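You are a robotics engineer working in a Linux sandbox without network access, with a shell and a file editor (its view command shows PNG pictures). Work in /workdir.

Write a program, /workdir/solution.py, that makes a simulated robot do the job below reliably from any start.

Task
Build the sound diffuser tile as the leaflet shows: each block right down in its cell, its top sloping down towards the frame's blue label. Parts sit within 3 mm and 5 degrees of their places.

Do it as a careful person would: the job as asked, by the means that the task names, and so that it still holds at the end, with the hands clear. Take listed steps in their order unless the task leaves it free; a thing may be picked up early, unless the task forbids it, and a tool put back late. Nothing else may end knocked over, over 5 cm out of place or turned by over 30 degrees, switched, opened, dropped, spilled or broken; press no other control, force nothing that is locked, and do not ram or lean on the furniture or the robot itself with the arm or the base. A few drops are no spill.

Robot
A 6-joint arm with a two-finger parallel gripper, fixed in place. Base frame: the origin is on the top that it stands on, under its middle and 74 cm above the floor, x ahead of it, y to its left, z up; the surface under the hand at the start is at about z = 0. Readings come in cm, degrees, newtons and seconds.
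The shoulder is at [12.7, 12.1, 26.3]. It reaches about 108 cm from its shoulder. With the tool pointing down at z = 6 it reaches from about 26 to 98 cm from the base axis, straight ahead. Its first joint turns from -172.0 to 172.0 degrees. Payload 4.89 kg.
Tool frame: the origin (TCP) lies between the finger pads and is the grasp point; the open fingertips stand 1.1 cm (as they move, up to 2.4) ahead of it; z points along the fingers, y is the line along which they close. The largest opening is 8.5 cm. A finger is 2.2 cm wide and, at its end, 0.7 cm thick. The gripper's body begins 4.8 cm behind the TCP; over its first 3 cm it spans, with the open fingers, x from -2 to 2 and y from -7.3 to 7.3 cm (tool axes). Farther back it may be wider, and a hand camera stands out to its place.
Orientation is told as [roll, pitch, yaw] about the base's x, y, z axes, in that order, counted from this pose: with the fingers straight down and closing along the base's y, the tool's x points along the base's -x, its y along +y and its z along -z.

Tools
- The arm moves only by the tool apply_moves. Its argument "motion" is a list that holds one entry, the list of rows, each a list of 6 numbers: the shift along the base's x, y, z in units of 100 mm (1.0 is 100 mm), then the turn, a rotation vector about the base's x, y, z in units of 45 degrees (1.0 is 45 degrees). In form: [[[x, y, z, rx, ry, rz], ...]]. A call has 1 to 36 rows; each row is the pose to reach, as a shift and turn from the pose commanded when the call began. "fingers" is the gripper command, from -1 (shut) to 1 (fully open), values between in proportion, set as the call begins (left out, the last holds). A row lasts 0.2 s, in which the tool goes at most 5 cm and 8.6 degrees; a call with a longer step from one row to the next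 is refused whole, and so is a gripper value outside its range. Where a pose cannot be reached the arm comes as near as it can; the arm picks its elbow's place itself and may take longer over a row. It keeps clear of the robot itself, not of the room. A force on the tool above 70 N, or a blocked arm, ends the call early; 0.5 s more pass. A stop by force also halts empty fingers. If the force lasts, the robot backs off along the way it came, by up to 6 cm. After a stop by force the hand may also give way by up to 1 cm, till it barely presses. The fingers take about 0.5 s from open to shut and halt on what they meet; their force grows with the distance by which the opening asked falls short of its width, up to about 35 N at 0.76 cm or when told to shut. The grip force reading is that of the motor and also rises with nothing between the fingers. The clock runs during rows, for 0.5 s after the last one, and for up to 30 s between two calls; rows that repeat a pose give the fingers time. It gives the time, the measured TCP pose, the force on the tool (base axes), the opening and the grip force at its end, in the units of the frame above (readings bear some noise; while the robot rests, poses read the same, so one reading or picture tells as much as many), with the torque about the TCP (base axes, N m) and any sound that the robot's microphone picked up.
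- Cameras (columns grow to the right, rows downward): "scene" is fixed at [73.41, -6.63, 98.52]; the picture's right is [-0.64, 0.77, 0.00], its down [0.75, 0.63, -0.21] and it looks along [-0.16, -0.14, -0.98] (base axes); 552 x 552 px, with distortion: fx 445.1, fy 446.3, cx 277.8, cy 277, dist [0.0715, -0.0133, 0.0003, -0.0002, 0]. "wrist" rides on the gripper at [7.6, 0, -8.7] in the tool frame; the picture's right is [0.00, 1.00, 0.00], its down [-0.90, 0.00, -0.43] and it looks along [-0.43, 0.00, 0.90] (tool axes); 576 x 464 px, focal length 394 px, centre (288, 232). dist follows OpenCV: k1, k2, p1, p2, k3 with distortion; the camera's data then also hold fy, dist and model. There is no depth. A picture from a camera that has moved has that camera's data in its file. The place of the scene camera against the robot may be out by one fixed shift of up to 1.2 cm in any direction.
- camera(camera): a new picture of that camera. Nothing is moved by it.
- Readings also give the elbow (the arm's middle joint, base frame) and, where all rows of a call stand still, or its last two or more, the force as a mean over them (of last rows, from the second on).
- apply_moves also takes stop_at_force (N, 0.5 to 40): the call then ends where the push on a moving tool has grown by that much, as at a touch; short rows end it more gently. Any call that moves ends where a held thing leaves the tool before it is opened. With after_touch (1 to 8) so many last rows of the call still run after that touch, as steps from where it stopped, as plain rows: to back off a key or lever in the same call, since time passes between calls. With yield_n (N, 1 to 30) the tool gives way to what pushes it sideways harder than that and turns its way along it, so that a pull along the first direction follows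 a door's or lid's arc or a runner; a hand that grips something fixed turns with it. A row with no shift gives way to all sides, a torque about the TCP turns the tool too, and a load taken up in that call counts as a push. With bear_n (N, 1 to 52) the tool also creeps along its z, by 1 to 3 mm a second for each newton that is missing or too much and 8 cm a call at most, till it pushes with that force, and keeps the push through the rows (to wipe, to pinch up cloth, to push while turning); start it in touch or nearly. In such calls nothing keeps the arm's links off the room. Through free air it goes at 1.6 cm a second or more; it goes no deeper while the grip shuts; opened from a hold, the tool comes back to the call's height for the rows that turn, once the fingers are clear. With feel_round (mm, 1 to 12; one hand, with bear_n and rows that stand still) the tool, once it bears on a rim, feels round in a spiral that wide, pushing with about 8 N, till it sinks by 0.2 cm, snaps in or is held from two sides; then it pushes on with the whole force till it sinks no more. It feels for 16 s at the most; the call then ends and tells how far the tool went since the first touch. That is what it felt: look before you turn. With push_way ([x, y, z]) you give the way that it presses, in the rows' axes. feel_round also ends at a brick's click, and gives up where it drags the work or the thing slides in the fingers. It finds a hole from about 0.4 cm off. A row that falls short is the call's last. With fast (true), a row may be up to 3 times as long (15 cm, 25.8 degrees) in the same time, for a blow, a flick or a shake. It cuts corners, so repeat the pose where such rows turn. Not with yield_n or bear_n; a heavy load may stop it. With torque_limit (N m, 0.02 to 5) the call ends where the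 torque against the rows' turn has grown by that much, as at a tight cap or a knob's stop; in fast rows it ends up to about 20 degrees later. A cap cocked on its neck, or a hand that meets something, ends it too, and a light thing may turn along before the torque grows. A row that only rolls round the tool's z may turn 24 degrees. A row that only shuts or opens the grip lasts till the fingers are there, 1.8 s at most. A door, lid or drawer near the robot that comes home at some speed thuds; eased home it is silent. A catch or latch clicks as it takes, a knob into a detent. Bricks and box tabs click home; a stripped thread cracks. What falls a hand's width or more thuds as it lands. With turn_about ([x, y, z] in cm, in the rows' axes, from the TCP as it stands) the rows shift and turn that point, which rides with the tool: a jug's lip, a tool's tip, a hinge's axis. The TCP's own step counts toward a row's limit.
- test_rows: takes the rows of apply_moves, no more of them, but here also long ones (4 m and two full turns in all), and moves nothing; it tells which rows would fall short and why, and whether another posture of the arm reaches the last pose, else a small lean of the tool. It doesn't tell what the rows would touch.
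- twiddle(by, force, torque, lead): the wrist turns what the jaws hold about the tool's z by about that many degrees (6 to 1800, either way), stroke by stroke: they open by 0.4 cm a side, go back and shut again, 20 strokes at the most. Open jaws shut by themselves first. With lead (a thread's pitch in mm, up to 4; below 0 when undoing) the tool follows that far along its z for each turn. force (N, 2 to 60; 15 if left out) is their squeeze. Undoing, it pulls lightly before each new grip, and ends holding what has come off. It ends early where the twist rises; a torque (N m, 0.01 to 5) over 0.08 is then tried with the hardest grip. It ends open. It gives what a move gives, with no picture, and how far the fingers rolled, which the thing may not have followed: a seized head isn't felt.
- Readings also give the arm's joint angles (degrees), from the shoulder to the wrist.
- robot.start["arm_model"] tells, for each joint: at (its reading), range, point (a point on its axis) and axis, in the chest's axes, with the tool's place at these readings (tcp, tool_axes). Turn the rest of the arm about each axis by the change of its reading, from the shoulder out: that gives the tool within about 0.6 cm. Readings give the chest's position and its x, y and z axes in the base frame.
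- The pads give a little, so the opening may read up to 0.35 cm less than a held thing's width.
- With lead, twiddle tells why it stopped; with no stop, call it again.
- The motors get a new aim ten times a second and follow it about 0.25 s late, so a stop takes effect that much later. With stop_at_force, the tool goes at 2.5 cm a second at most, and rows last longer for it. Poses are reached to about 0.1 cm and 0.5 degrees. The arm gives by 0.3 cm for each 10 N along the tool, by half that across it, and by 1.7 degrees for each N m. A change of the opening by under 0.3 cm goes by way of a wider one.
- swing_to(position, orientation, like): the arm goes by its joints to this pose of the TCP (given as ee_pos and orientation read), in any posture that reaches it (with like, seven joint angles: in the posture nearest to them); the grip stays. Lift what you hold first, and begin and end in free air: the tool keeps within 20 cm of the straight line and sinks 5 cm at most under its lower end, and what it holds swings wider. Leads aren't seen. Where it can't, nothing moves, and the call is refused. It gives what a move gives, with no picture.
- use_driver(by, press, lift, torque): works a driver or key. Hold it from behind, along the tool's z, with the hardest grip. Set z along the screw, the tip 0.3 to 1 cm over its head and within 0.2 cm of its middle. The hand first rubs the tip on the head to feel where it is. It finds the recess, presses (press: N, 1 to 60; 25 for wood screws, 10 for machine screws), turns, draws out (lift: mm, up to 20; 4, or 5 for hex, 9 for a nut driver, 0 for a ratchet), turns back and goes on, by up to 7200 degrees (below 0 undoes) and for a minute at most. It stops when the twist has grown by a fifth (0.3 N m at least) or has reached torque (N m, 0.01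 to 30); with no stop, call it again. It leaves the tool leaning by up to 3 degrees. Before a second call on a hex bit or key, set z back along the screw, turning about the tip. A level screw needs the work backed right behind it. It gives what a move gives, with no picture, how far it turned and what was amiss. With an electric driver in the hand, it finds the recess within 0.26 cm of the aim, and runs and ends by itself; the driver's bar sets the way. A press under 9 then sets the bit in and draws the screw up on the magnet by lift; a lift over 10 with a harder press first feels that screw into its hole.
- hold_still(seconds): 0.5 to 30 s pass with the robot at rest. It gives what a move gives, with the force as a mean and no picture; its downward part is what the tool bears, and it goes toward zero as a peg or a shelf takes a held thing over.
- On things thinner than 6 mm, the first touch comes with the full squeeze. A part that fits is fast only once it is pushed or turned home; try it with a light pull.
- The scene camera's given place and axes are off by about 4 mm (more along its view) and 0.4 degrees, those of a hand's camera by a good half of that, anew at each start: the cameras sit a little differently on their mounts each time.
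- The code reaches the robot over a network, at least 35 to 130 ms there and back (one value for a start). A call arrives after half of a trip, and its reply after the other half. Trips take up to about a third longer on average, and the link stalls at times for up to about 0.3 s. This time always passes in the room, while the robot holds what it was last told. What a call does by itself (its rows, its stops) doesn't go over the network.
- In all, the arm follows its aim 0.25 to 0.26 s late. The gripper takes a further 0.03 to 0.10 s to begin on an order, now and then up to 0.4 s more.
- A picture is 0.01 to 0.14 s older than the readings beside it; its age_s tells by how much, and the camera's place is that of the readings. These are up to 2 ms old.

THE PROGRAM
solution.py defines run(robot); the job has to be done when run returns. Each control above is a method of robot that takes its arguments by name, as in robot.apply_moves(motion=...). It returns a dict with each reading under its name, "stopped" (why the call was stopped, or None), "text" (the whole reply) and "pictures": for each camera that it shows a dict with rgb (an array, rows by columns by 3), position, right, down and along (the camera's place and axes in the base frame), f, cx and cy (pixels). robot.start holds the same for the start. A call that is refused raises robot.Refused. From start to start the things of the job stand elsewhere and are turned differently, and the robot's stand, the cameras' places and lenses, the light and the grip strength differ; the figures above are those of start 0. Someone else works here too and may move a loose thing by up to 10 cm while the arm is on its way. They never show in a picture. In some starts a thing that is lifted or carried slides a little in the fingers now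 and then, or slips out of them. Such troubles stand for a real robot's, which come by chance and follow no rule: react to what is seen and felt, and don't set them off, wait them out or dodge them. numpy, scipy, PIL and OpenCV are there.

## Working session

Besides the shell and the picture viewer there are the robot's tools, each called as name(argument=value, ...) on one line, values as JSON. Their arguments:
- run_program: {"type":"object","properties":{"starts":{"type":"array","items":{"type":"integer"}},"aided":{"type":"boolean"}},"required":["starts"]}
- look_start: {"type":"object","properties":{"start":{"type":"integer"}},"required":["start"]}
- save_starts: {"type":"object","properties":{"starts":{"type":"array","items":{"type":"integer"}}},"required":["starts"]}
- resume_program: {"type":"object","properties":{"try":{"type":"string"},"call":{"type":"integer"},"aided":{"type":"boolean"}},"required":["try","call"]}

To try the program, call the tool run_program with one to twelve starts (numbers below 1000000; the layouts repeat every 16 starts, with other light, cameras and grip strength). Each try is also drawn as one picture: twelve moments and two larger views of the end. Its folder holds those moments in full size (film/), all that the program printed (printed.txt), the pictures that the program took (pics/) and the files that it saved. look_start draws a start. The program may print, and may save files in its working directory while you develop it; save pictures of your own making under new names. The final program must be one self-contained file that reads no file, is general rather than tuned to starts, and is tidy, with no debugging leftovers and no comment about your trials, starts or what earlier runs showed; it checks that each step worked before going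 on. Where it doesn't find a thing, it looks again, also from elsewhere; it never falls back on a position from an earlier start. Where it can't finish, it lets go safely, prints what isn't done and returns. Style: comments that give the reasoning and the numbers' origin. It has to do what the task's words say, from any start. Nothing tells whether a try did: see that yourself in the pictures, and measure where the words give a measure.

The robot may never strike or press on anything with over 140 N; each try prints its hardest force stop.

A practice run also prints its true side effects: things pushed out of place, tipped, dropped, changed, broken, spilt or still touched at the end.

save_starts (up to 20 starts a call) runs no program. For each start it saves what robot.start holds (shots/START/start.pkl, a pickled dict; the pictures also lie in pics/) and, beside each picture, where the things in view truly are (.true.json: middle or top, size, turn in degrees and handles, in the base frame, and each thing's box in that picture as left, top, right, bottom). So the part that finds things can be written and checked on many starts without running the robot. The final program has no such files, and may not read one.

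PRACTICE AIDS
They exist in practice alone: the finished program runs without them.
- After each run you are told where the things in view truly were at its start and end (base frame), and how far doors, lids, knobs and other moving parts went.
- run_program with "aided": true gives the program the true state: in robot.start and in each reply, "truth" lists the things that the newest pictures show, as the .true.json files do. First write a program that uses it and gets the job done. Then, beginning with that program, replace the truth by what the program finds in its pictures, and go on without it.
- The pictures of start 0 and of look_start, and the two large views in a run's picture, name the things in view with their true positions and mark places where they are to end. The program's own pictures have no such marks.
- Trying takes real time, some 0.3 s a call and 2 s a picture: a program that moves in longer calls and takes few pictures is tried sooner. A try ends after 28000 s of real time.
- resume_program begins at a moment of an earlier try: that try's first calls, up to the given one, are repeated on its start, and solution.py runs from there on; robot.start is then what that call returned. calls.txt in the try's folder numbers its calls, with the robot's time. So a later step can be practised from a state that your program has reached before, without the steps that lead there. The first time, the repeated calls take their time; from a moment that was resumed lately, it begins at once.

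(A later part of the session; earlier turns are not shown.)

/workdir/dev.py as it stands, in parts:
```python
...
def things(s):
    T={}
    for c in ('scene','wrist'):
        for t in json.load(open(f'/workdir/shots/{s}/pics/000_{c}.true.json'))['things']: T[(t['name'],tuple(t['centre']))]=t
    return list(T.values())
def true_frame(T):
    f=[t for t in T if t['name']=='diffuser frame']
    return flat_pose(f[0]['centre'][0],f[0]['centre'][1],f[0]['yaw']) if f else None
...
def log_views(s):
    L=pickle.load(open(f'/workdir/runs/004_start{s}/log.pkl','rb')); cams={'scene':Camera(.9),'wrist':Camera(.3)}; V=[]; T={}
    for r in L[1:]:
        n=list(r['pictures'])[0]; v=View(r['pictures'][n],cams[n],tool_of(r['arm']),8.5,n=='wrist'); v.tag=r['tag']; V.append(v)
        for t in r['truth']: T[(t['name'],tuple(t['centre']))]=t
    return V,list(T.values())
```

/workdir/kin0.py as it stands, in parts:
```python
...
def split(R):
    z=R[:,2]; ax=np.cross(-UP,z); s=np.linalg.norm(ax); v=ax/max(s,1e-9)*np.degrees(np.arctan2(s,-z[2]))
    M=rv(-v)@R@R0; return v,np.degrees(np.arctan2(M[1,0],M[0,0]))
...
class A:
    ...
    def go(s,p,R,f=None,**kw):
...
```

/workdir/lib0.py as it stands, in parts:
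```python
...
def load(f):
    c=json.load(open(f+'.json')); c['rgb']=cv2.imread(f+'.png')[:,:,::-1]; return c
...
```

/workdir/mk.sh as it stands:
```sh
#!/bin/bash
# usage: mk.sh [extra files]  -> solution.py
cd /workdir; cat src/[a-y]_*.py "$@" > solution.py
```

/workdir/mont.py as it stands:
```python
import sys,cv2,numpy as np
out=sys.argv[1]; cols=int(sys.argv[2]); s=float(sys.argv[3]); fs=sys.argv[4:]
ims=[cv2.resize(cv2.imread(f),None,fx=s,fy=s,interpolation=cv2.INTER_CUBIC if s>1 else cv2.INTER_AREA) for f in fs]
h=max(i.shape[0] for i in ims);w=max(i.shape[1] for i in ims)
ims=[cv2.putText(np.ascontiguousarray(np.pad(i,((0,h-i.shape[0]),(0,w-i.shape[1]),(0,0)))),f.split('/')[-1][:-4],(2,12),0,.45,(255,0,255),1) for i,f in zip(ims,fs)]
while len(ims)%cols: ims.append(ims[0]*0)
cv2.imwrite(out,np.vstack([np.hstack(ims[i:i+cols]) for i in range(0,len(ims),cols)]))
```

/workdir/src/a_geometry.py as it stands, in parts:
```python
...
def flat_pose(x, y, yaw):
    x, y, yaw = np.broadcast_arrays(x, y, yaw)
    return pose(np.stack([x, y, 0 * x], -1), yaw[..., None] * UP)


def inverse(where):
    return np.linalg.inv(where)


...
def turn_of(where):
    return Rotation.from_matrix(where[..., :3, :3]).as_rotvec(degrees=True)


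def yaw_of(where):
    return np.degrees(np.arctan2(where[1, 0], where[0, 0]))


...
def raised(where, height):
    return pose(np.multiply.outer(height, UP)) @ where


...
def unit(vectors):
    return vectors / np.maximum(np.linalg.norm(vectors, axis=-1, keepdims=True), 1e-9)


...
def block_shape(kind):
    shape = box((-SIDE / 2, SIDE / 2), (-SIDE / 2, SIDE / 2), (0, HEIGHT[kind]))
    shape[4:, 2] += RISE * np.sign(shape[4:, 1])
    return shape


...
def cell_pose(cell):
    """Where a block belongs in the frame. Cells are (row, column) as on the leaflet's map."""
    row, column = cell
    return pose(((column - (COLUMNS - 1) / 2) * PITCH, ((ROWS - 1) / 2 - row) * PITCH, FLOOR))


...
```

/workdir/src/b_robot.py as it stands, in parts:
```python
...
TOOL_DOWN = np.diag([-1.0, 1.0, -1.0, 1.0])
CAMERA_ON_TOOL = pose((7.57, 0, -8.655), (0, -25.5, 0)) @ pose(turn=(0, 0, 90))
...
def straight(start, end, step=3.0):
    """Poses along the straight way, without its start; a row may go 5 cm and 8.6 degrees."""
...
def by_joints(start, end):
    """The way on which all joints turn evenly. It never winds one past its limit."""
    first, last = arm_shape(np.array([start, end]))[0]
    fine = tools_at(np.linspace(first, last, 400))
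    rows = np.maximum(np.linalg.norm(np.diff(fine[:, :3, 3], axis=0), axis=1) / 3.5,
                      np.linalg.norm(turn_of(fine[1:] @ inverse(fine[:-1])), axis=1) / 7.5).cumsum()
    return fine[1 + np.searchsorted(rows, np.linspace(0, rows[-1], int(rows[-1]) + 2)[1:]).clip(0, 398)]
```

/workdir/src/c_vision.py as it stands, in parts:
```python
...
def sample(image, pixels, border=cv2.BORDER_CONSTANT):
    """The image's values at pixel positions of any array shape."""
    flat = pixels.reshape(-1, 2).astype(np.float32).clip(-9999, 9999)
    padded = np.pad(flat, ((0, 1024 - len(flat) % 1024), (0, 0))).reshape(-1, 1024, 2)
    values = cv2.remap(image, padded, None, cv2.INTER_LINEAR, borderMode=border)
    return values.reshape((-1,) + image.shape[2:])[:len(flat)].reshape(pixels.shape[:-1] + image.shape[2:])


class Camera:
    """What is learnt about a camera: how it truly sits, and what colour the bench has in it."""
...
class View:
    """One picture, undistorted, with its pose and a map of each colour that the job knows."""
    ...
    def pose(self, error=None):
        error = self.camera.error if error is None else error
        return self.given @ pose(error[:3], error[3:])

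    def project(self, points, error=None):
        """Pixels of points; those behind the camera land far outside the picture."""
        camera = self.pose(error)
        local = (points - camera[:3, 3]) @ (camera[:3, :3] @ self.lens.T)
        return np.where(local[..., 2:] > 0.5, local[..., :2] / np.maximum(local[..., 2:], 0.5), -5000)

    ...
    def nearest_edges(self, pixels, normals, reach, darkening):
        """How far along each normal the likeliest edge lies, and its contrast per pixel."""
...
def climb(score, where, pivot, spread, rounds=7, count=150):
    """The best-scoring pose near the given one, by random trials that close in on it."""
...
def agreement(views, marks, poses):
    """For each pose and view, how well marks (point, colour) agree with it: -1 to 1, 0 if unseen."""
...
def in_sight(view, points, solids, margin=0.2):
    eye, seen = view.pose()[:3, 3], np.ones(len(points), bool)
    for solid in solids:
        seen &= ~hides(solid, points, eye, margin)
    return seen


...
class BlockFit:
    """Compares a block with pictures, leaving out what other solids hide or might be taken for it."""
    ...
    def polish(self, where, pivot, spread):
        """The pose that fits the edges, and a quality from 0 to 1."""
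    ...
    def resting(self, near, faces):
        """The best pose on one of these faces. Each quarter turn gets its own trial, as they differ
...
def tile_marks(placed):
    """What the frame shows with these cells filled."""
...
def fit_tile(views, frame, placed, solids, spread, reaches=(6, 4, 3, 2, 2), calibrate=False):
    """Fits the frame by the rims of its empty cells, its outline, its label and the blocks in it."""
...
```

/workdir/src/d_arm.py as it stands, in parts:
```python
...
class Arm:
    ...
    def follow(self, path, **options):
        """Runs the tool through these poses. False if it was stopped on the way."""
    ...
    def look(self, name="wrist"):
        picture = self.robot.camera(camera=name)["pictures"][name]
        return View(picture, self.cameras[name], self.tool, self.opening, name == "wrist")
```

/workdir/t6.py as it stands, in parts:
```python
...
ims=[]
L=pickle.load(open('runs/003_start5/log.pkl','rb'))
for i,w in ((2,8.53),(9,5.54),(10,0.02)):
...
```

```bash
cd /workdir; sed -i 's/np.linspace(first, last, 400)/np.linspace(first, last, 800)/; s/clip(0, 398)/clip(0, 798)/' src/b_robot.py
cat > exp_common.py <<'E'

import pickle,time
np.set_printoptions(precision=2,suppress=True,linewidth=200)
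KN={'short':'yellow','medium':'teal','tall':'white','tallest':'red'}
def hand(x,y,z,yaw): return flat_pose(x,y,yaw)@raised(TOOL_DOWN,z)
def looking(point,yaw,dist,tilt=0):
    t=flat_pose(0,0,yaw)@pose(turn=(0,tilt,0))@TOOL_DOWN
    return pose(np.asarray(point)-put(t@CAMERA_ON_TOOL,[(0,0,dist)])[0])@t
def travel(arm,goal,h=24):
    a=raised(arm.aim,max(0,h-arm.aim[2,3])); b=raised(goal,max(0,h-goal[2,3]))
    ok=arm.follow([*straight(arm.aim,a),*by_joints(a,b),*straight(b,goal),goal])
    if not ok: print('travel stop',arm.reply['text'][:300])
def calibrate(arm,F):
    V=[]
    for yaw,tilt in ((-150,0),(-90,10),(-30,0),(-90,-5)):
        travel(arm,looking(F[:3,3]+RIM*UP,yaw,32,tilt)); V.append(arm.look())
    G,q=climb(lambda P:agreement(V,tile_marks({}),P).sum(1),F,F,ON_BENCH*(1,1,0,0,0,3))
    G,sup=fit_tile(V,G,{},[],ON_BENCH*(1,1,0,0,0,3),(10,6,4,3,2,2),True)
    print('frame',G[:2,3],yaw_of(G),sup,arm.cameras['wrist'].error); return G
def rel(a,b):
    d=inverse(a)@b; return np.r_[d[:3,3]*10,turn_of(d)]
def st(arm): return f"z {arm.tool[2,3]:.2f} F {arm.force} T {arm.reply['ft_torque']} w {arm.opening} {arm.reply['stopped']}"
E
cat > exp1.py <<'E'
def run(robot):
    arm=Arm(robot); F=flat_pose(55.5,-33.4,176); G=calibrate(arm,F)
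    kind='teal'; B=flat_pose(49.2,-19.6,1)
    grip=raised(flat_pose(0,0,-90)@TOOL_DOWN,HEIGHT[kind]-1.75+2.2)
    travel(arm,raised(B@grip,8),20); v=arm.look()
    fit=BlockFit(kind,[v],B[:3,3]+3*UP,[],[]); B2,q=fit.resting(B[:3,3],[0]); print('block',rel(B,B2),q)
    B=B2; arm.grip(6.5); arm.go(B@grip); print('at',rel(B@grip,arm.tool),st(arm))
    v=arm.look(); B3,q=BlockFit(kind,[v],B[:3,3]+3*UP,[],[]).polish(B,B,ON_BENCH*(.3,.3,0,0,0,2)); print('open',rel(B,B3),q)
    arm.grip(0); print(st(arm),arm.reply['grasp_force'])
    held=inverse(arm.tool)@B3
    def inhand(tag):
        nonlocal held
        v=arm.look(); W=v.tool@held
        W2,q=BlockFit(kind,[v],W[:3,3]+3*UP,[],[]).polish(W,W@pose((0,0,HEIGHT[kind]-1)),np.array([.1,.2,.2,2,.5,.5]))
        print(tag,'inhand',rel(W,W2),round(q,2),'rel grip',rel(inverse(grip),inverse(v.tool)@W2)); held=inverse(v.tool)@W2; return v
    inhand('shut'); arm.go(raised(arm.aim,8)); inhand('lift')
    cell=(1,2)
    travel(arm,raised(G@cell_pose(cell)@inverse(held),RIM-FLOOR+.5),22)
    for k,off in enumerate([(0,0),(0,0),(0,0),(0,0),(.1,0),(-.1,0),(0,.1),(0,-.1),(.2,0),(0,.2)]):
        v=inhand(k); G2,sup=fit_tile([v],G,{},[put(v.tool@held,block_shape(kind))],ON_BENCH*(.3,.3,0,0,0,1),(4,3,2,2)); print(' frame',rel(G,G2),round(sup,2)); G=G2
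        goal=G@cell_pose(cell)@pose((*off,0))@inverse(held)
        err=arm.tool@inverse(arm.aim)
        print(' before',rel(G@cell_pose(cell),arm.tool@held),'trk',rel(arm.aim,arm.tool))
        arm.go(inverse(err)@raised(goal,-.6),.4,stop_at_force=6)
        print(' after',off,rel(G@cell_pose(cell),arm.tool@held),st(arm))
        if k in (0,4): arm.look()
        arm.go(raised(G@cell_pose(cell)@inverse(held),RIM-FLOOR+.5),.8)
    print([t for t in robot.camera(camera='scene')['truth'] if 'frame' in t['name']])
E
./mk.sh exp_common.py exp1.py
```

```text
(no output)
```

run_program(starts=[2], aided=true)

```text
start 2: the program ran to its end; ended at 73 s after 53 calls; force stops 0; side effects: none; picture: runs/006_start2/film.png
truly, at the start (base frame, cm): diffuser frame middle [55.5, -33.4, 1.3], turned 176.0 degrees; short diffuser block middle [70.4, -11.3, 2.3], turned -84.0 degrees; short diffuser block middle [43.1, -10.9, 2.3], turned -173.0 degrees; medium diffuser block middle [49.2, -19.6, 3.5], turned 1.0 degrees; medium diffuser block middle [80.6, -5.7, 3.5], turned -102.0 degrees; medium diffuser block middle [36.6, -31.2, 3.5], turned 63.0 degrees; tall diffuser block middle [72.9, -39.0, 4.8], turned 82.0 degrees; tall diffuser block middle [27.0, -41.5, 4.8], turned -61.0 degrees; tall diffuser block middle [83.7, -42.5, 4.8], turned -10.0 degrees; tallest diffuser block middle [36.9, -40.1, 6.0], turned -36.0 degrees; tallest diffuser block middle [88.3, -29.4, 6.0], turned -64.0 degrees
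truly, at the end (base frame, cm): diffuser frame middle [55.5, -33.4, 1.3], turned 176.0 degrees; short diffuser block middle [70.4, -11.3, 2.3], turned -84.0 degrees; short diffuser block middle [43.1, -10.9, 2.3], turned -173.0 degrees; medium diffuser block middle [55.9, -12.4, 3.5], turned 5.0 degrees; medium diffuser block middle [80.6, -5.7, 3.5], turned -102.0 degrees; medium diffuser block middle [36.6, -31.2, 3.5], turned 63.0 degrees; tall diffuser block middle [72.9, -39.0, 4.8], turned 82.0 degrees; tall diffuser block middle [27.0, -41.5, 4.8], turned -61.0 degrees; tall diffuser block middle [83.7, -42.5, 4.8], turned -10.0 degrees; tallest diffuser block middle [88.3, -29.4, 6.0], turned -64.0 degrees; leaflet middle [58.4, -57.2, 20.3], turned -179.0 degrees; valve shield middle [10.7, -37.5, 2.7], turned 0.0 degrees
 2.76  0.05 -3.19]
 frame [ 0.17  0.18  0.    0.    0.   -0.01] 0.8
 before [-0.82 -0.96 24.28  0.14  0.28  0.34] trk [-0.51 -0.33  0.6   0.13 -0.17 -0.34]
 after (0, 0) [ 0.63  1.11 -5.72  0.07 -0.22 -0.24] z 6.93 F [0.3 0.1 0.4] T [-0.01, 0.01, 0.01] w 0.02 None
4 inhand [-0.21  1.67 -0.1   1.82  0.17  0.05] 0.15 rel grip [ 0.02  4.28 -2.    4.58  0.17 -3.14]
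 frame [-0.02 -0.15  0.    0.    0.    0.02] 0.76
 before [-0.49  2.16 24.47  1.89 -0.06 -0.21] trk [ 0.32 -0.57  0.41 -0.21  0.06  0.25]
 after (0.1, 0) [ 0.78 -0.47 -5.62 -0.13  0.24  0.36] z 6.95 F [-0.3 -0.6  0.6] T [0.02, 0.03, 0.02] w 0.02 None
5 inhand [-0.21 -0.84 -0.03 -0.41  0.06  0.01] 0.04 rel grip [-0.23  3.46 -2.09  4.17  0.24 -3.13]
 frame [ 0.09 -0.13  0.    0.    0.   -0.01] 0.76
 before [-0.82 -0.64 25.75 -0.43  0.1  -0.01] trk [ 0.05 -0.47 -0.78  0.05 -0.01  0.02]
 after (-0.1, 0) [-0.02  0.09 -6.46 -0.02 -0.08  0.01] z 6.87 F [-0.1 -0.1  0.1] T [0.04, 0.01, 0.01] w 0.02 None
6 inhand [ 0.28 -0.54 -0.19 -0.62 -0.26  0.  ] 0.05 rel grip [ 0.01  2.92 -2.33  3.55 -0.01 -3.14]
 frame [0.   0.06 0.   0.   0.   0.03] 0.75
 before [ 0.36 -0.51 24.75 -0.64 -0.34 -0.02] trk [ 0.13 -0.01  0.05 -0.08 -0.02 -0.  ]
 after (0, 0.1) [ 0.1   0.81 -5.97 -0.06  0.09  0.06] z 6.94 F [-0.2 -0.5  0. ] T [-0.01, 0.01, 0.01] w 0.02 None
7 inhand [ 0.18 -0.98  0.23 -0.2  -0.06 -0.01] 0.04 rel grip [ 0.14  1.92 -2.16  3.35 -0.06 -3.15]
 frame [-0.17  0.06  0.    0.    0.    0.01] 0.76
 before [ 0.45 -1.74 24.96 -0.26  0.04  0.03] trk [-0.62  0.17  0.31  0.09 -0.05 -0.06]
 after (0, -0.1) [-0.22 -0.1  -5.56  0.16 -0.14  0.04] z 6.96 F [ 0.3 -0.3 -0.7] T [-0.01, 0.03, -0.01] w 0.02 None
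8 inhand [ 0.33 -0.57 -1.11 -0.22 -0.05 -0.05] 0.05 rel grip [ 0.44  1.4  -3.3   3.13 -0.1  -3.2 ]
 frame [-0.12 -0.02  0.    0.    0.   -0.01] 0.76
 before [ 0.76 -1.01 23.33 -0.06 -0.19  0.01] trk [-0.63  0.1   0.59 -0.15  0.15 -0.04]
 after (0.2, 0) [ 1.42  0.87 -5.47  0.01  0.31 -0.02] z 7.08 F [ 0.3  0.6 -0.5] T [-0.01, 0.02, 0.0] w 0.02 None
9 inhand [ 0.35 -1.35 -0.37 -0.4  -0.09 -0.02] 0.06 rel grip [ 0.72  0.05 -3.75  2.73 -0.18 -3.22]
 frame [ 0.16 -0.22  0.    0.    0.   -0.  ] 0.72
 before [ 0.39 -1.45 25.55 -0.38  0.22 -0.04] trk [-0.41  0.56 -0.91  0.31  0.03  0.  ]
 after (0, 0.2) [ 0.33  1.92 -6.86 -0.05 -0.46 -0.  ] z 6.98 F [-1.4 -0.9  0.5] T [0.0, 0.01, 0.01] w 0.02 None
[{'name': 'diffuser frame', 'centre': [55.5, -33.4, 1.3], 'size': [21.6, 16.7, 2.6], 'yaw': 176.0, 'tilt': 0, 'foot_top_z': [0.0, 2.6]}]
```

```bash
cd /workdir; head -8 runs/006_start2/printed.txt; head -22 runs/006_start2/calls.txt | cut -c1-150; ls runs/006_start2/pics | head -20; python3 mont.py v/a.png 4 0.6 $(ls runs/006_start2/pics/*wrist.png | head -8)
```

```text
frame [ 55.49 -33.44] 176.03009086287923 0.8811008730417584 [-0.05  0.14 -0.04 -0.12 -0.05  0.03]
block [ 0.12 -0.02  0.    0.    0.    0.43] 0.9110090249211762
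at [-0.68  0.07 -0.2   0.1   0.1   0.03] z 6.72 F [ 0.  -0.3  0. ] T [0.0, -0.01, -0.01] w 6.49 None
open [-0.36 -0.52  0.    0.    0.   -2.99] 0.09679091985412386
z 6.73 F [ 0.11 -0.11  0.19] T [0.04, 0.02, 0.02] w 0.02 None 18.5
shut inhand [ 0.01  0.33  0.46  0.9  -0.01 -0.02] 0.08 rel grip [-0.4   0.49  0.16  0.9  -0.03 -2.98]
lift inhand [-0.12 -0.44  0.41  0.44 -0.08 -0.08] 0.03 rel grip [-0.54  0.05  0.56  1.34 -0.12 -3.06]
0 inhand [ 0.32 -0.41 -0.5  -0.15  0.14 -0.02] 0.05 rel grip [-0.24 -0.36  0.05  1.2   0.03 -3.08]
1 3.0 s apply_moves
2 6.1 s apply_moves
3 6.2 s camera
4 9.2 s apply_moves
5 9.3 s camera
6 12.3 s apply_moves
7 12.4 s camera
8 15.4 s apply_moves
9 15.5 s camera
10 17.7 s apply_moves
11 17.7 s camera
12 19.0 s apply_moves
13 20.4 s apply_moves
14 20.4 s camera
15 21.9 s apply_moves
16 21.9 s camera
17 23.4 s apply_moves
18 23.4 s camera
19 27.5 s apply_moves
20 31.3 s apply_moves
21 31.3 s camera
22 33.8 s apply_moves
000_scene.json
000_scene.png
000_wrist.json
000_wrist.png
004_wrist.json
004_wrist.png
006_wrist.json
006_wrist.png
009_wrist.json
009_wrist.png
011_wrist.json
011_wrist.png
014_wrist.json
014_wrist.png
017_wrist.json
017_wrist.png
019_wrist.json
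019_wrist.png
022_wrist.json
022_wrist.png
```

View /workdir/v/a.png

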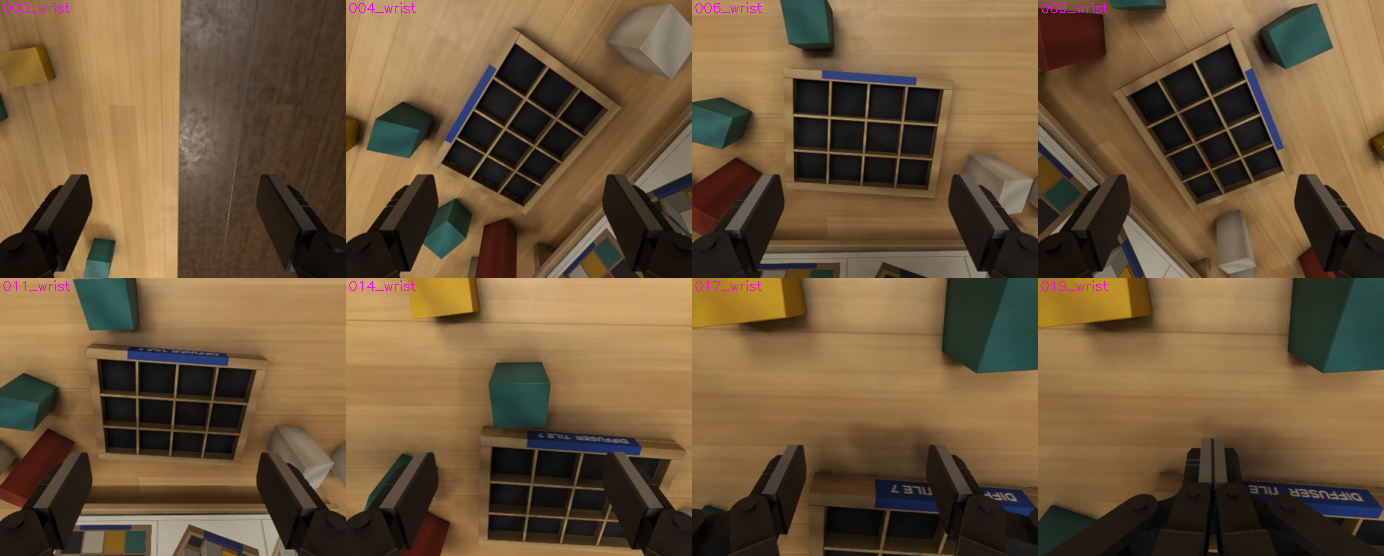

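```bash
cd /workdir; cat >> exp_common.py <<'E'
def pick(arm,kind,near,gy=-90,over=1.75):
    grip=raised(flat_pose(0,0,gy)@TOOL_DOWN,HEIGHT[kind]-over+2.2)
    for _ in range(3):
        arm.go(raised(arm.aim,max(0,18-arm.aim[2,3])))
        T=arm.robot.camera(camera='scene')['truth']+arm.robot.camera(camera='wrist')['truth']
        t=min([t for t in T if t['name'].endswith('diffuser block') and KN[t['name'].split()[0]]==kind],key=lambda t:np.hypot(*(np.array(t['centre'][:2])-near)))
        B=flat_pose(*t['centre'][:2],t['yaw'])
        travel(arm,raised(B@grip,8),20); v=arm.look()
        B2,q=BlockFit(kind,[v],B[:3,3]+3*UP,[],[]).resting(B[:3,3],[0]); print('block',rel(B,B2),q)
        if q<.6: continue
        B=B2; arm.grip(6.5); arm.go(B@grip)
        v=arm.look(); B3,q=BlockFit(kind,[v],B[:3,3]+3*UP,[],[]).polish(B,B,ON_BENCH*(.3,.3,0,0,0,2)); print('open',rel(B,B3),q,'tool',rel(B@grip,arm.tool))
        if q>.5: break
    arm.grip(0); print(st(arm),arm.reply['grasp_force'])
    return grip,inverse(arm.tool)@B3
def inhand(arm,kind,held,grip,tag=''):
    v=arm.look(); W=v.tool@held
    W2,q=BlockFit(kind,[v],W[:3,3]+3*UP,[],[]).polish(W,W@pose((0,0,HEIGHT[kind]-1)),np.array([.1,.2,.2,2,.5,.5]))
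    print(tag,'inhand',round(q,2),'rel grip',rel(inverse(grip),inverse(v.tool)@W2)); return v,inverse(v.tool)@W2
E
cat > exp1.py <<'E'
def run(robot):
    arm=Arm(robot); F=flat_pose(55.5,-33.4,176); G=calibrate(arm,F)
    kind='teal'; grip,held=pick(arm,kind,(49.2,-19.6))
    v,held=inhand(arm,kind,held,grip,'shut'); arm.go(raised(arm.aim,8)); v,held=inhand(arm,kind,held,grip,'lift')
    cell=(1,2)
    travel(arm,raised(G@cell_pose(cell)@inverse(held),RIM-FLOOR+.5),22)
    for k,off in enumerate([(0,0),(0,0),(0,0),(0,0),(.1,0),(-.1,0),(0,.1),(0,-.1),(.2,0),(0,.2)]):
        v,held=inhand(arm,kind,held,grip,k); G2,sup=fit_tile([v],G,{},[put(v.tool@held,block_shape(kind))],ON_BENCH*(.3,.3,0,0,0,1),(4,3,2,2)); print(' frame',rel(G,G2)[[0,1,5]],round(sup,2)); G=G2
        goal=G@cell_pose(cell)@pose((*off,0))@inverse(held)
        arm.go(raised(goal,-.6),.4,stop_at_force=6)
        print(' after',off,rel(G@cell_pose(cell),arm.tool@held),st(arm))
        arm.go(raised(arm.aim,RIM-FLOOR+.5-(arm.tool@held)[2,3]+FLOOR),.8)
E
./mk.sh exp_common.py exp1.py
```

```text
(no output)
```

run_program(starts=[2], aided=true)

```text
start 2: the program ran to its end; ended at 64 s after 53 calls; force stops 0; side effects: tile block2 is still touched; picture: runs/007_start2/film.png
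truly, at the start (base frame, cm): diffuser frame middle [55.5, -33.4, 1.3], turned 176.0 degrees; short diffuser block middle [70.4, -11.3, 2.3], turned -84.0 degrees; short diffuser block middle [43.1, -10.9, 2.3], turned -173.0 degrees; medium diffuser block middle [49.2, -19.6, 3.5], turned 1.0 degrees; medium diffuser block middle [80.6, -5.7, 3.5], turned -102.0 degrees; medium diffuser block middle [36.6, -31.2, 3.5], turned 63.0 degrees; tall diffuser block middle [72.9, -39.0, 4.8], turned 82.0 degrees; tall diffuser block middle [27.0, -41.5, 4.8], turned -61.0 degrees; tall diffuser block middle [83.7, -42.5, 4.8], turned -10.0 degrees; tallest diffuser block middle [36.9, -40.1, 6.0], turned -36.0 degrees; tallest diffuser block middle [88.3, -29.4, 6.0], turned -64.0 degrees
truly, at the end (base frame, cm): diffuser frame middle [55.4, -33.4, 1.3], turned 176.0 degrees; short diffuser block middle [70.4, -11.3, 2.3], turned -84.0 degrees; short diffuser block middle [43.1, -10.9, 2.3], turned -173.0 degrees; medium diffuser block middle [53.0, -33.3, 6.6], turned 176.0 degrees; medium diffuser block middle [80.6, -5.7, 3.5], turned -102.0 degrees; medium diffuser block middle [36.6, -31.2, 3.5], turned 63.0 degrees; tall diffuser block middle [72.9, -39.0, 4.8], turned 82.0 degrees; tall diffuser block middle [27.0, -41.5, 4.8], turned -61.0 degrees; tall diffuser block middle [83.7, -42.5, 4.8], turned -10.0 degrees; tallest diffuser block middle [88.3, -29.4, 6.0], turned -64.0 degrees; leaflet middle [58.4, -57.2, 20.3], turned -179.0 degrees; valve shield middle [10.7, -37.5, 2.7], turned 0.0 degrees
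w lies on the row's line, as far along as the tool got
3 inhand 0.91 rel grip [-0.24  3.21  0.46  0.57  0.41 -0.14]
 frame [ 0.2  -0.07 -0.04] 0.73
 after (0, 0) [ 0.69  1.01 18.34  0.27  0.01  0.33] z 9.09 F [-0.6 -0.1 -0.4] T [0.01, -0.01, -0.02] w 4.5 stopped in row 3: the force on the tool changed by as much as was asked; the commanded pose now lies on the row's line, as far along as the tool got
4 inhand 0.91 rel grip [-0.22  3.08  0.42  0.48  0.38 -0.18]
 frame [ 0.2  -0.02  0.05] 0.76
 after (0.1, 0) [0.02 0.57 5.61 0.28 0.09 0.24] z 7.82 F [ 0.1 -0.3  0.4] T [-0.04, -0.02, -0.01] w 4.5 stopped in row 7: the force on the tool changed by as much as was asked; the commanded pose now lies on the row's line, as far along as the tool got
5 inhand 0.92 rel grip [-0.18  3.31  0.51  0.76  0.34 -0.2 ]
 frame [-0.23 -0.42 -0.01] 0.8
 after (-0.1, 0) [ 0.45  0.03  5.87 -0.04  0.04 -0.27] z 7.84 F [-0.6  1.1  1.2] T [-0.01, 0.01, 0.01] w 4.5 stopped in row 7: the force on the tool changed by as much as was asked; the commanded pose now lies on the row's line, as far along as the tool got
6 inhand 0.88 rel grip [-0.22  3.35  0.52  0.79  0.36 -0.23]
 frame [ 0.18 -0.46 -0.05] 0.79
 after (0, 0.1) [-0.05  0.19  5.78 -0.21 -0.04 -0.25] z 7.83 F [ 0.  -0.5  0.7] T [-0.01, -0.03, -0.01] w 4.5 stopped in row 7: the force on the tool changed by as much as was asked; the commanded pose now lies on the row's line, as far along as the tool got
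7 inhand 0.9 rel grip [-0.19  3.38  0.52  0.82  0.33 -0.24]
 frame [ 0.04  0.07 -0.04] 0.83
 after (0, -0.1) [-0.53 -0.46 17.38 -0.18 -0.07 -0.02] z 8.99 F [ 0.9 -0.9  0.1] T [0.0, 0.0, 0.01] w 4.5 stopped in row 4: the force on the tool changed by as much as was asked; the commanded pose now lies on the row's line, as far along as the tool got
8 inhand 0.88 rel grip [-0.22  3.33  0.5   0.79  0.36 -0.26]
 frame [-0.3  -0.69 -0.02] 0.8
 after (0.2, 0) [ 1.25  0.11  5.76 -0.11  0.06 -0.02] z 7.83 F [ 0.5 -0.8  1.4] T [-0.03, -0.05, -0.01] w 4.5 stopped in row 7: the force on the tool changed by as much as was asked; the commanded pose now lies on the row's line, as far along as the tool got
9 inhand 0.9 rel grip [-0.22  3.53  0.6   0.96  0.34 -0.35]
 frame [ 1.11 -0.08  0.16] 0.72
 after (0, 0.2) [-0.15  1.81  5.75  0.06 -0.06 -0.26] z 7.82 F [-1.1  1.1  0.4] T [0.03, -0.02, -0.01] w 4.5 stopped in row 7: the force on the tool changed by as much as was asked; the commanded pose now lies on the row's line, as far along as the tool got
```

```bash
cd /workdir; cat runs/007_start2/printed.txt | cut -c1-220
```

```text
frame [ 55.49 -33.44] 176.06126438355807 0.8786843295605868 [-0.06  0.14 -0.03 -0.13 -0.04 -0.  ]
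block [-0.02  0.05  0.    0.    0.    0.47] 0.893640218157914
open [ 0.11 -0.32  0.    0.    0.   -0.03] 0.8860992632511536 tool [-2.64 -0.65  0.4  -0.2   0.   -0.03]
z 6.70 F [-0.43 -0.15  0.78] T [0.01, 0.04, 0.0] w 4.5 None 22.5
shut inhand 0.9 rel grip [-0.04  1.66  0.02 -0.59  0.25  0.12]
lift inhand 0.91 rel grip [-0.15  1.87 -0.11 -0.36  0.38  0.07]
0 inhand 0.89 rel grip [-0.25  3.11  0.39  0.49  0.46 -0.01]
 frame [0.38 0.03 0.03] 0.82
 after (0, 0) [-0.56  0.35  5.47  0.19  0.06 -0.2 ] z 7.81 F [-1.3  0.9  0.2] T [-0.02, 0.02, 0.0] w 4.5 stopped in row 7: the force on the tool changed by as much as was asked; the commanded pose now lies on the row's l
1 inhand 0.91 rel grip [-0.25  3.1   0.4   0.49  0.43 -0.06]
 frame [-0.25 -0.17 -0.05] 0.7
 after (0, 0) [-0.67  0.01 17.48  0.19  0.03 -0.19] z 9.01 F [ 0.2 -1.2  0. ] T [-0.01, 0.03, 0.05] w 4.5 stopped in row 4: the force on the tool changed by as much as was asked; the commanded pose now lies on the row's 
2 inhand 0.91 rel grip [-0.24  3.11  0.4   0.49  0.43 -0.06]
 frame [-0.42 -0.2  -0.06] 0.72
 after (0, 0) [ 0.64  0.4   5.69  0.19  0.03 -0.13] z 7.83 F [0.4 0.5 0.4] T [-0.01, 0.02, 0.03] w 4.5 stopped in row 7: the force on the tool changed by as much as was asked; the commanded pose now lies on the row's lin
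3 inhand 0.91 rel grip [-0.24  3.21  0.46  0.57  0.41 -0.14]
 frame [ 0.2  -0.07 -0.04] 0.73
 after (0, 0) [ 0.69  1.01 18.34  0.27  0.01  0.33] z 9.09 F [-0.6 -0.1 -0.4] T [0.01, -0.01, -0.02] w 4.5 stopped in row 3: the force on the tool changed by as much as was asked; the commanded pose now lies on the row's
4 inhand 0.91 rel grip [-0.22  3.08  0.42  0.48  0.38 -0.18]
 frame [ 0.2  -0.02  0.05] 0.76
 after (0.1, 0) [0.02 0.57 5.61 0.28 0.09 0.24] z 7.82 F [ 0.1 -0.3  0.4] T [-0.04, -0.02, -0.01] w 4.5 stopped in row 7: the force on the tool changed by as much as was asked; the commanded pose now lies on the row's li
5 inhand 0.92 rel grip [-0.18  3.31  0.51  0.76  0.34 -0.2 ]
 frame [-0.23 -0.42 -0.01] 0.8
 after (-0.1, 0) [ 0.45  0.03  5.87 -0.04  0.04 -0.27] z 7.84 F [-0.6  1.1  1.2] T [-0.01, 0.01, 0.01] w 4.5 stopped in row 7: the force on the tool changed by as much as was asked; the commanded pose now lies on the row
6 inhand 0.88 rel grip [-0.22  3.35  0.52  0.79  0.36 -0.23]
 frame [ 0.18 -0.46 -0.05] 0.79
 after (0, 0.1) [-0.05  0.19  5.78 -0.21 -0.04 -0.25] z 7.83 F [ 0.  -0.5  0.7] T [-0.01, -0.03, -0.01] w 4.5 stopped in row 7: the force on the tool changed by as much as was asked; the commanded pose now lies on the ro
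7 inhand 0.9 rel grip [-0.19  3.38  0.52  0.82  0.33 -0.24]
 frame [ 0.04  0.07 -0.04] 0.83
 after (0, -0.1) [-0.53 -0.46 17.38 -0.18 -0.07 -0.02] z 8.99 F [ 0.9 -0.9  0.1] T [0.0, 0.0, 0.01] w 4.5 stopped in row 4: the force on the tool changed by as much as was asked; the commanded pose now lies on the row's 
8 inhand 0.88 rel grip [-0.22  3.33  0.5   0.79  0.36 -0.26]
 frame [-0.3  -0.69 -0.02] 0.8
 after (0.2, 0) [ 1.25  0.11  5.76 -0.11  0.06 -0.02] z 7.83 F [ 0.5 -0.8  1.4] T [-0.03, -0.05, -0.01] w 4.5 stopped in row 7: the force on the tool changed by as much as was asked; the commanded pose now lies on the ro
9 inhand 0.9 rel grip [-0.22  3.53  0.6   0.96  0.34 -0.35]
 frame [ 1.11 -0.08  0.16] 0.72
 after (0, 0.2) [-0.15  1.81  5.75  0.06 -0.06 -0.26] z 7.82 F [-1.1  1.1  0.4] T [0.03, -0.02, -0.01] w 4.5 stopped in row 7: the force on the tool changed by as much as was asked; the commanded pose now lies on the row
```

```bash
cd /workdir; ls runs/007_start2/pics/*wrist.png | wc -l; python3 - <<'E'
import glob,cv2,numpy as np
f=sorted(glob.glob('/workdir/runs/007_start2/pics/*wrist.png'))
ims=[cv2.imread(x) for x in (f[7],f[9],f[10],f[11])]
ims=[cv2.resize((255*(i[20:400,100:480]/255)**.6).astype(np.uint8),None,fx=2,fy=2,interpolation=cv2.INTER_CUBIC) for i in ims]
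cv2.imwrite('/workdir/v/a.png',np.vstack([np.hstack(ims[:2]),np.hstack(ims[2:])]))
E
```

```text
20
```

View /workdir/v/a.png

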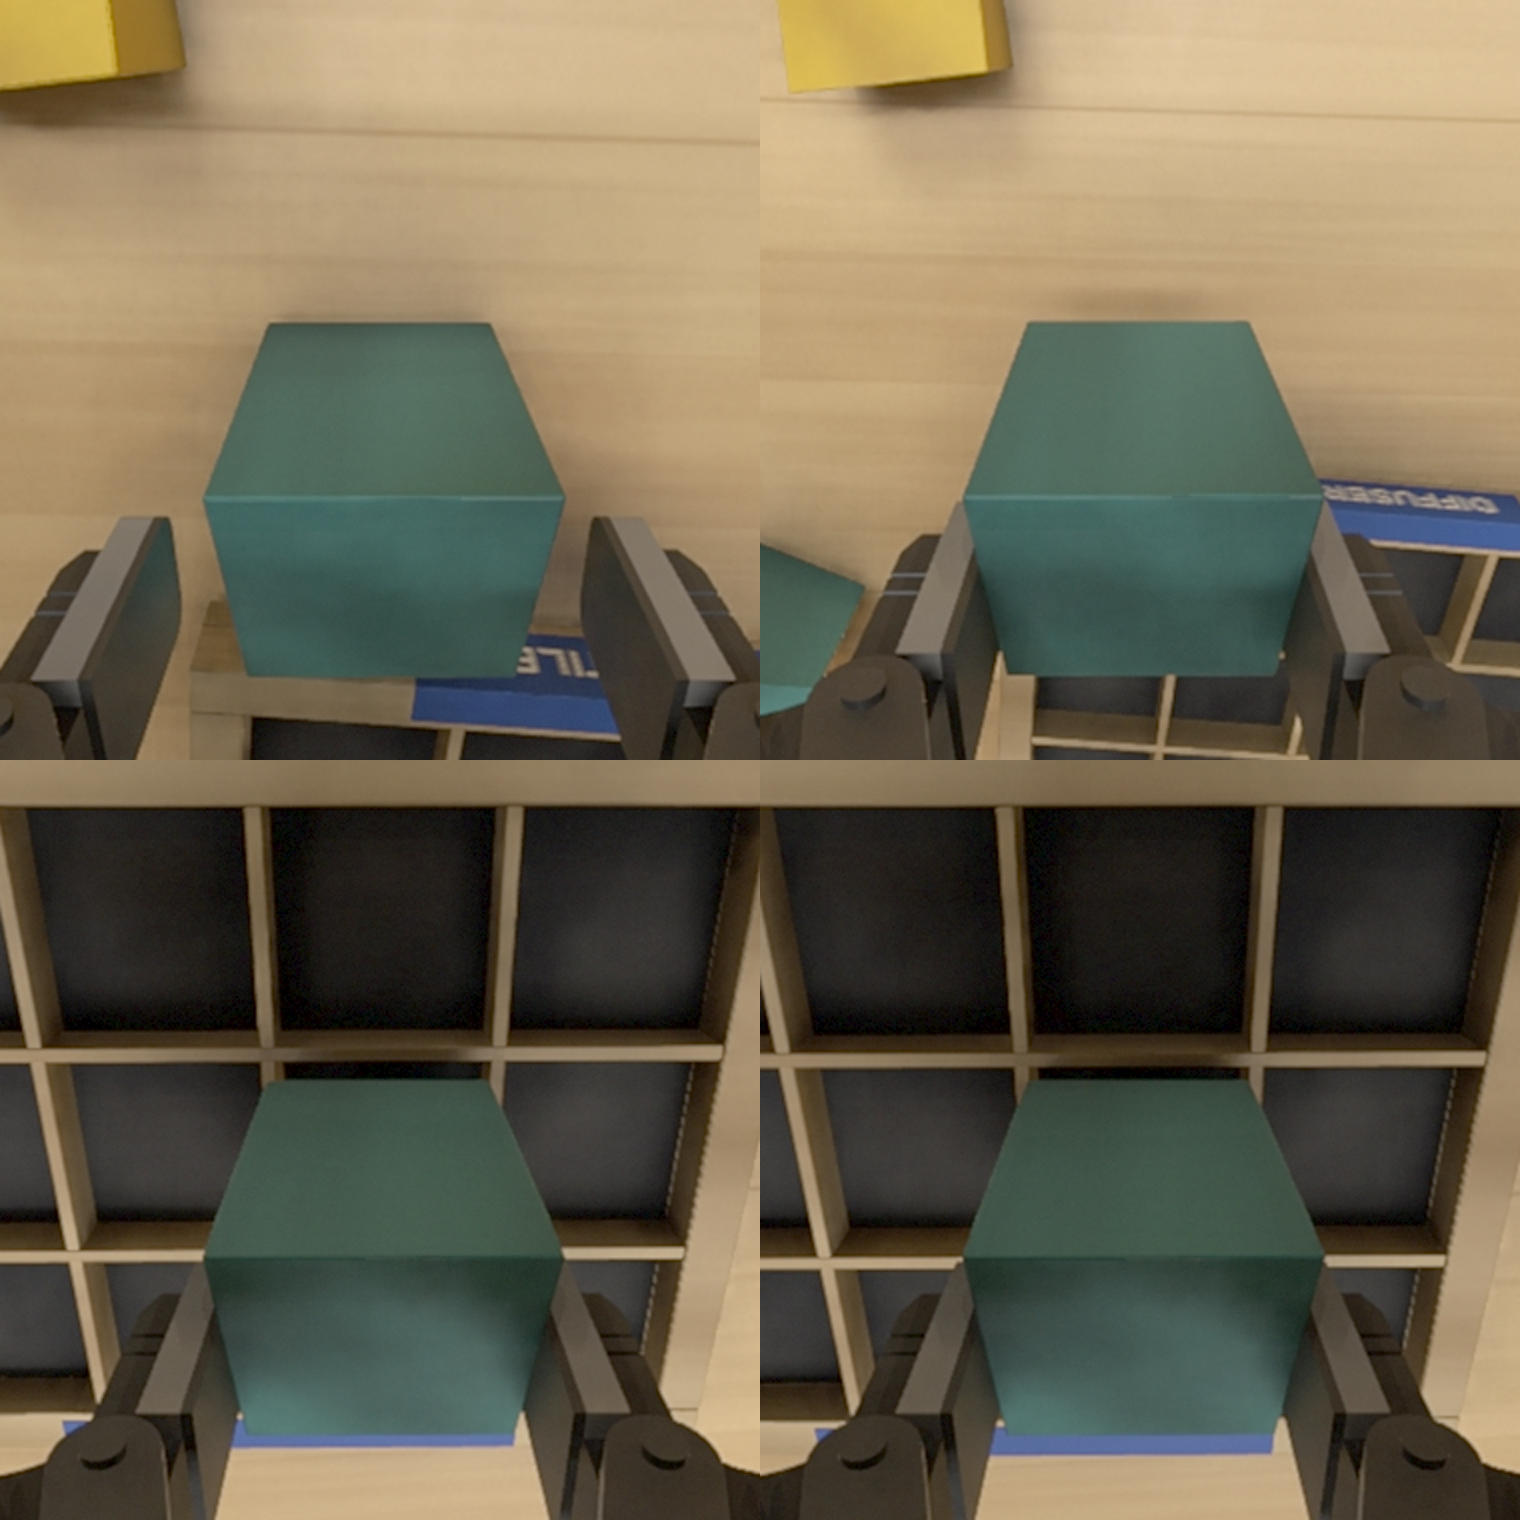

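```bash
cd /workdir; cat >> dev.py <<'E'
def pic_view(png,cam,opening=8.5,tool=None):
    d=json.load(open(png[:-4]+'.json')); d['rgb']=cv2.imread(png)[:,:,::-1]
    return View(d,cam,tool,opening,'wrist' in png)
E
cat runs/007_start2/pics/004_wrist.json | head -c 600; echo
cat > t12.py <<'E'
exec(open('dev.py').read())
from scipy.optimize import least_squares
def job(V,F,hid):
    names='x y yaw zd zw pitch t ix iy ox oy zf bias'.split()
    p=np.r_[0,0,0,2.4,2.6,4.89,.3,9.62,7.18,10.8,8.35,1.2,0,np.zeros(6)]
    def edges(p):
        x,y,yaw,zd,zw,pitch,t,ix,iy,ox,oy,zf=p[:12]; P=[];D=[];K=[]
        for r,c in CELLS:
            cx,cy=(c-1.5)*pitch,(1-r)*pitch; s=np.linspace(-1.6,1.6,7)
            for sx,sy in((1,0),(-1,0),(0,1),(0,-1)):
                outer=(sx==1 and c==3)or(sx==-1 and c==0)or(sy==1 and r==0)or(sy==-1 and r==2)
                for z,k in ((zw if outer else zd,0),(zf,1)):
                    for a in s:
                        P.append(((sx*ix if outer else cx+sx*(pitch-t)/2) if sx else cx+a,(sy*iy if outer else cy+sy*(pitch-t)/2) if sy else cy+a,z)); D.append((sx,sy,0)); K.append(k)
        for sx,sy in((1,0),(-1,0),(0,1),(0,-1)):
            for a in np.linspace(-7.5,7.5,25): P.append((sx*ox if sx else a,sy*oy if sy else a,zw)); D.append((-sx,-sy,0)); K.append(2)
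        W=F@flat_pose(x,y,yaw); return put(W,P),np.array(D)@W[:3,:3].T,np.array(K)
    for reach in (5,3,2,2):
        P,D,K=edges(p); found=[]
        for v in V:
            px=v.project(P,p[13:]); t=unit(v.project(P+.1*np.cross(D,UP),p[13:])-px); n=t[:,::-1]*(1,-1)
            n*=-np.sign(((v.project(P+.1*D,p[13:])-px)*n).sum(1))[:,None]   # into the cell
            wall=((v.project(P-1.2*UP,p[13:])-px)*n).sum(1)
            ok=(sample(v.open,px)>.99)&np.where(K==1,wall>9,np.where(K==0,(wall<0)|(wall>8),wall<0))&in_sight(v,P,hid(v),.3)
            i=np.flatnonzero(ok); sh,con=v.nearest_edges(px[i],n[i],reach,K[i]<2); g=con>2.5
            found.append((v,i[g],n[i][g],((px[i]*n[i]).sum(1)+sh)[g]))
        def res(q):
            P=edges(q)[0]
            return np.r_[np.concatenate([(v.project(P[i],q[13:])*n).sum(1)+q[12]*(K[i]==0)-o for v,i,n,o in found]),q[13:]/.4*.3,(q[4]-2.6)*30]
        r=least_squares(res,p,loss='cauchy',f_scale=.3); p=r.x
    print(' '.join(f'{n}={x:.3f}' for n,x in zip(names,p)),p[13:],np.median(abs(r.fun)),len(r.fun))
f=sorted(glob.glob('runs/007_start2/pics/*wrist.png')); cam=Camera(.3)
V=[pic_view(x,cam) for x in f[1:5]]+[pic_view(x,cam,4.5) for x in f[10:12]]
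def hid(v): return [put(v.tool,box((-2.6,2.6),(-2.4,2.4),(-.5,6.8)))] if v.tool[2,3]<11 else []
job(V,flat_pose(55.49,-33.44,176.05),hid)
for s in (0,3,13):
    V,T=log_views(s); job([v for v in V if v.tag=='frame'],true_frame(T),lambda v:[])
L=pickle.load(open('runs/003_start5/log.pkl','rb')); cam=Camera(.3)
V=[View(L[i]['pictures']['wrist'],cam,None,8.5,True) for i in range(1,9) if 'wrist' in L[i]['pictures']]
job(V,true_frame(things(5)),lambda v:[put(flat_pose(58,-48,180),SHEET_SHAPE),put(flat_pose(58,-48,180),box((-23,23),(-2,20),(6,7.2)))])
E
python3 t12.py
```

```text
{"position": [67.38, -26.53, 31.46], "right": [0.502, -0.8649, 0.0004], "down": [-0.7798, -0.4524, 0.4326], "along": [-0.3739, -0.2175, -0.9017], "f": 393.9, "cx": 288.0, "cy": 232.0, "age_s": 0.035}
x=-0.001 y=-0.000 yaw=-0.135 zd=2.394 zw=2.461 pitch=4.875 t=0.251 ix=9.625 iy=7.192 ox=10.773 oy=8.358 zf=0.925 bias=0.502 [-0.11  0.02  0.19 -0.21  0.05  0.16] 0.19048103988016862 1452
x=-0.043 y=-0.025 yaw=-1.065 zd=2.449 zw=2.669 pitch=4.854 t=0.229 ix=9.611 iy=7.177 ox=10.691 oy=8.290 zf=26.387 bias=0.663 [-0.07 -0.01 -0.11 -0.12 -0.05  0.63] 0.13126446252174162 1135
x=-0.007 y=0.004 yaw=-0.302 zd=2.435 zw=2.596 pitch=4.939 t=0.193 ix=9.797 iy=7.333 ox=10.846 oy=8.448 zf=-62794289.145 bias=1.101 [-0.08 -0.37 -0.76 -0.38 -0.36  0.07] 0.10505981952874777 1079
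x=-0.029 y=0.011 yaw=0.126 zd=2.427 zw=2.493 pitch=4.940 t=0.286 ix=9.753 iy=7.296 ox=10.901 oy=8.461 zf=9592611.295 bias=0.300 [-0.11 -0.14 -0.28 -0.54 -0.09  0.  ] 0.1409987643141335 1141
x=0.058 y=-0.036 yaw=0.173 zd=2.484 zw=2.571 pitch=4.871 t=0.247 ix=9.618 iy=7.220 ox=10.730 oy=8.340 zf=1.045 bias=0.434 [-0.24  0.05 -0.02  0.18  0.14 -0.08] 0.13406130482604794 1015
```

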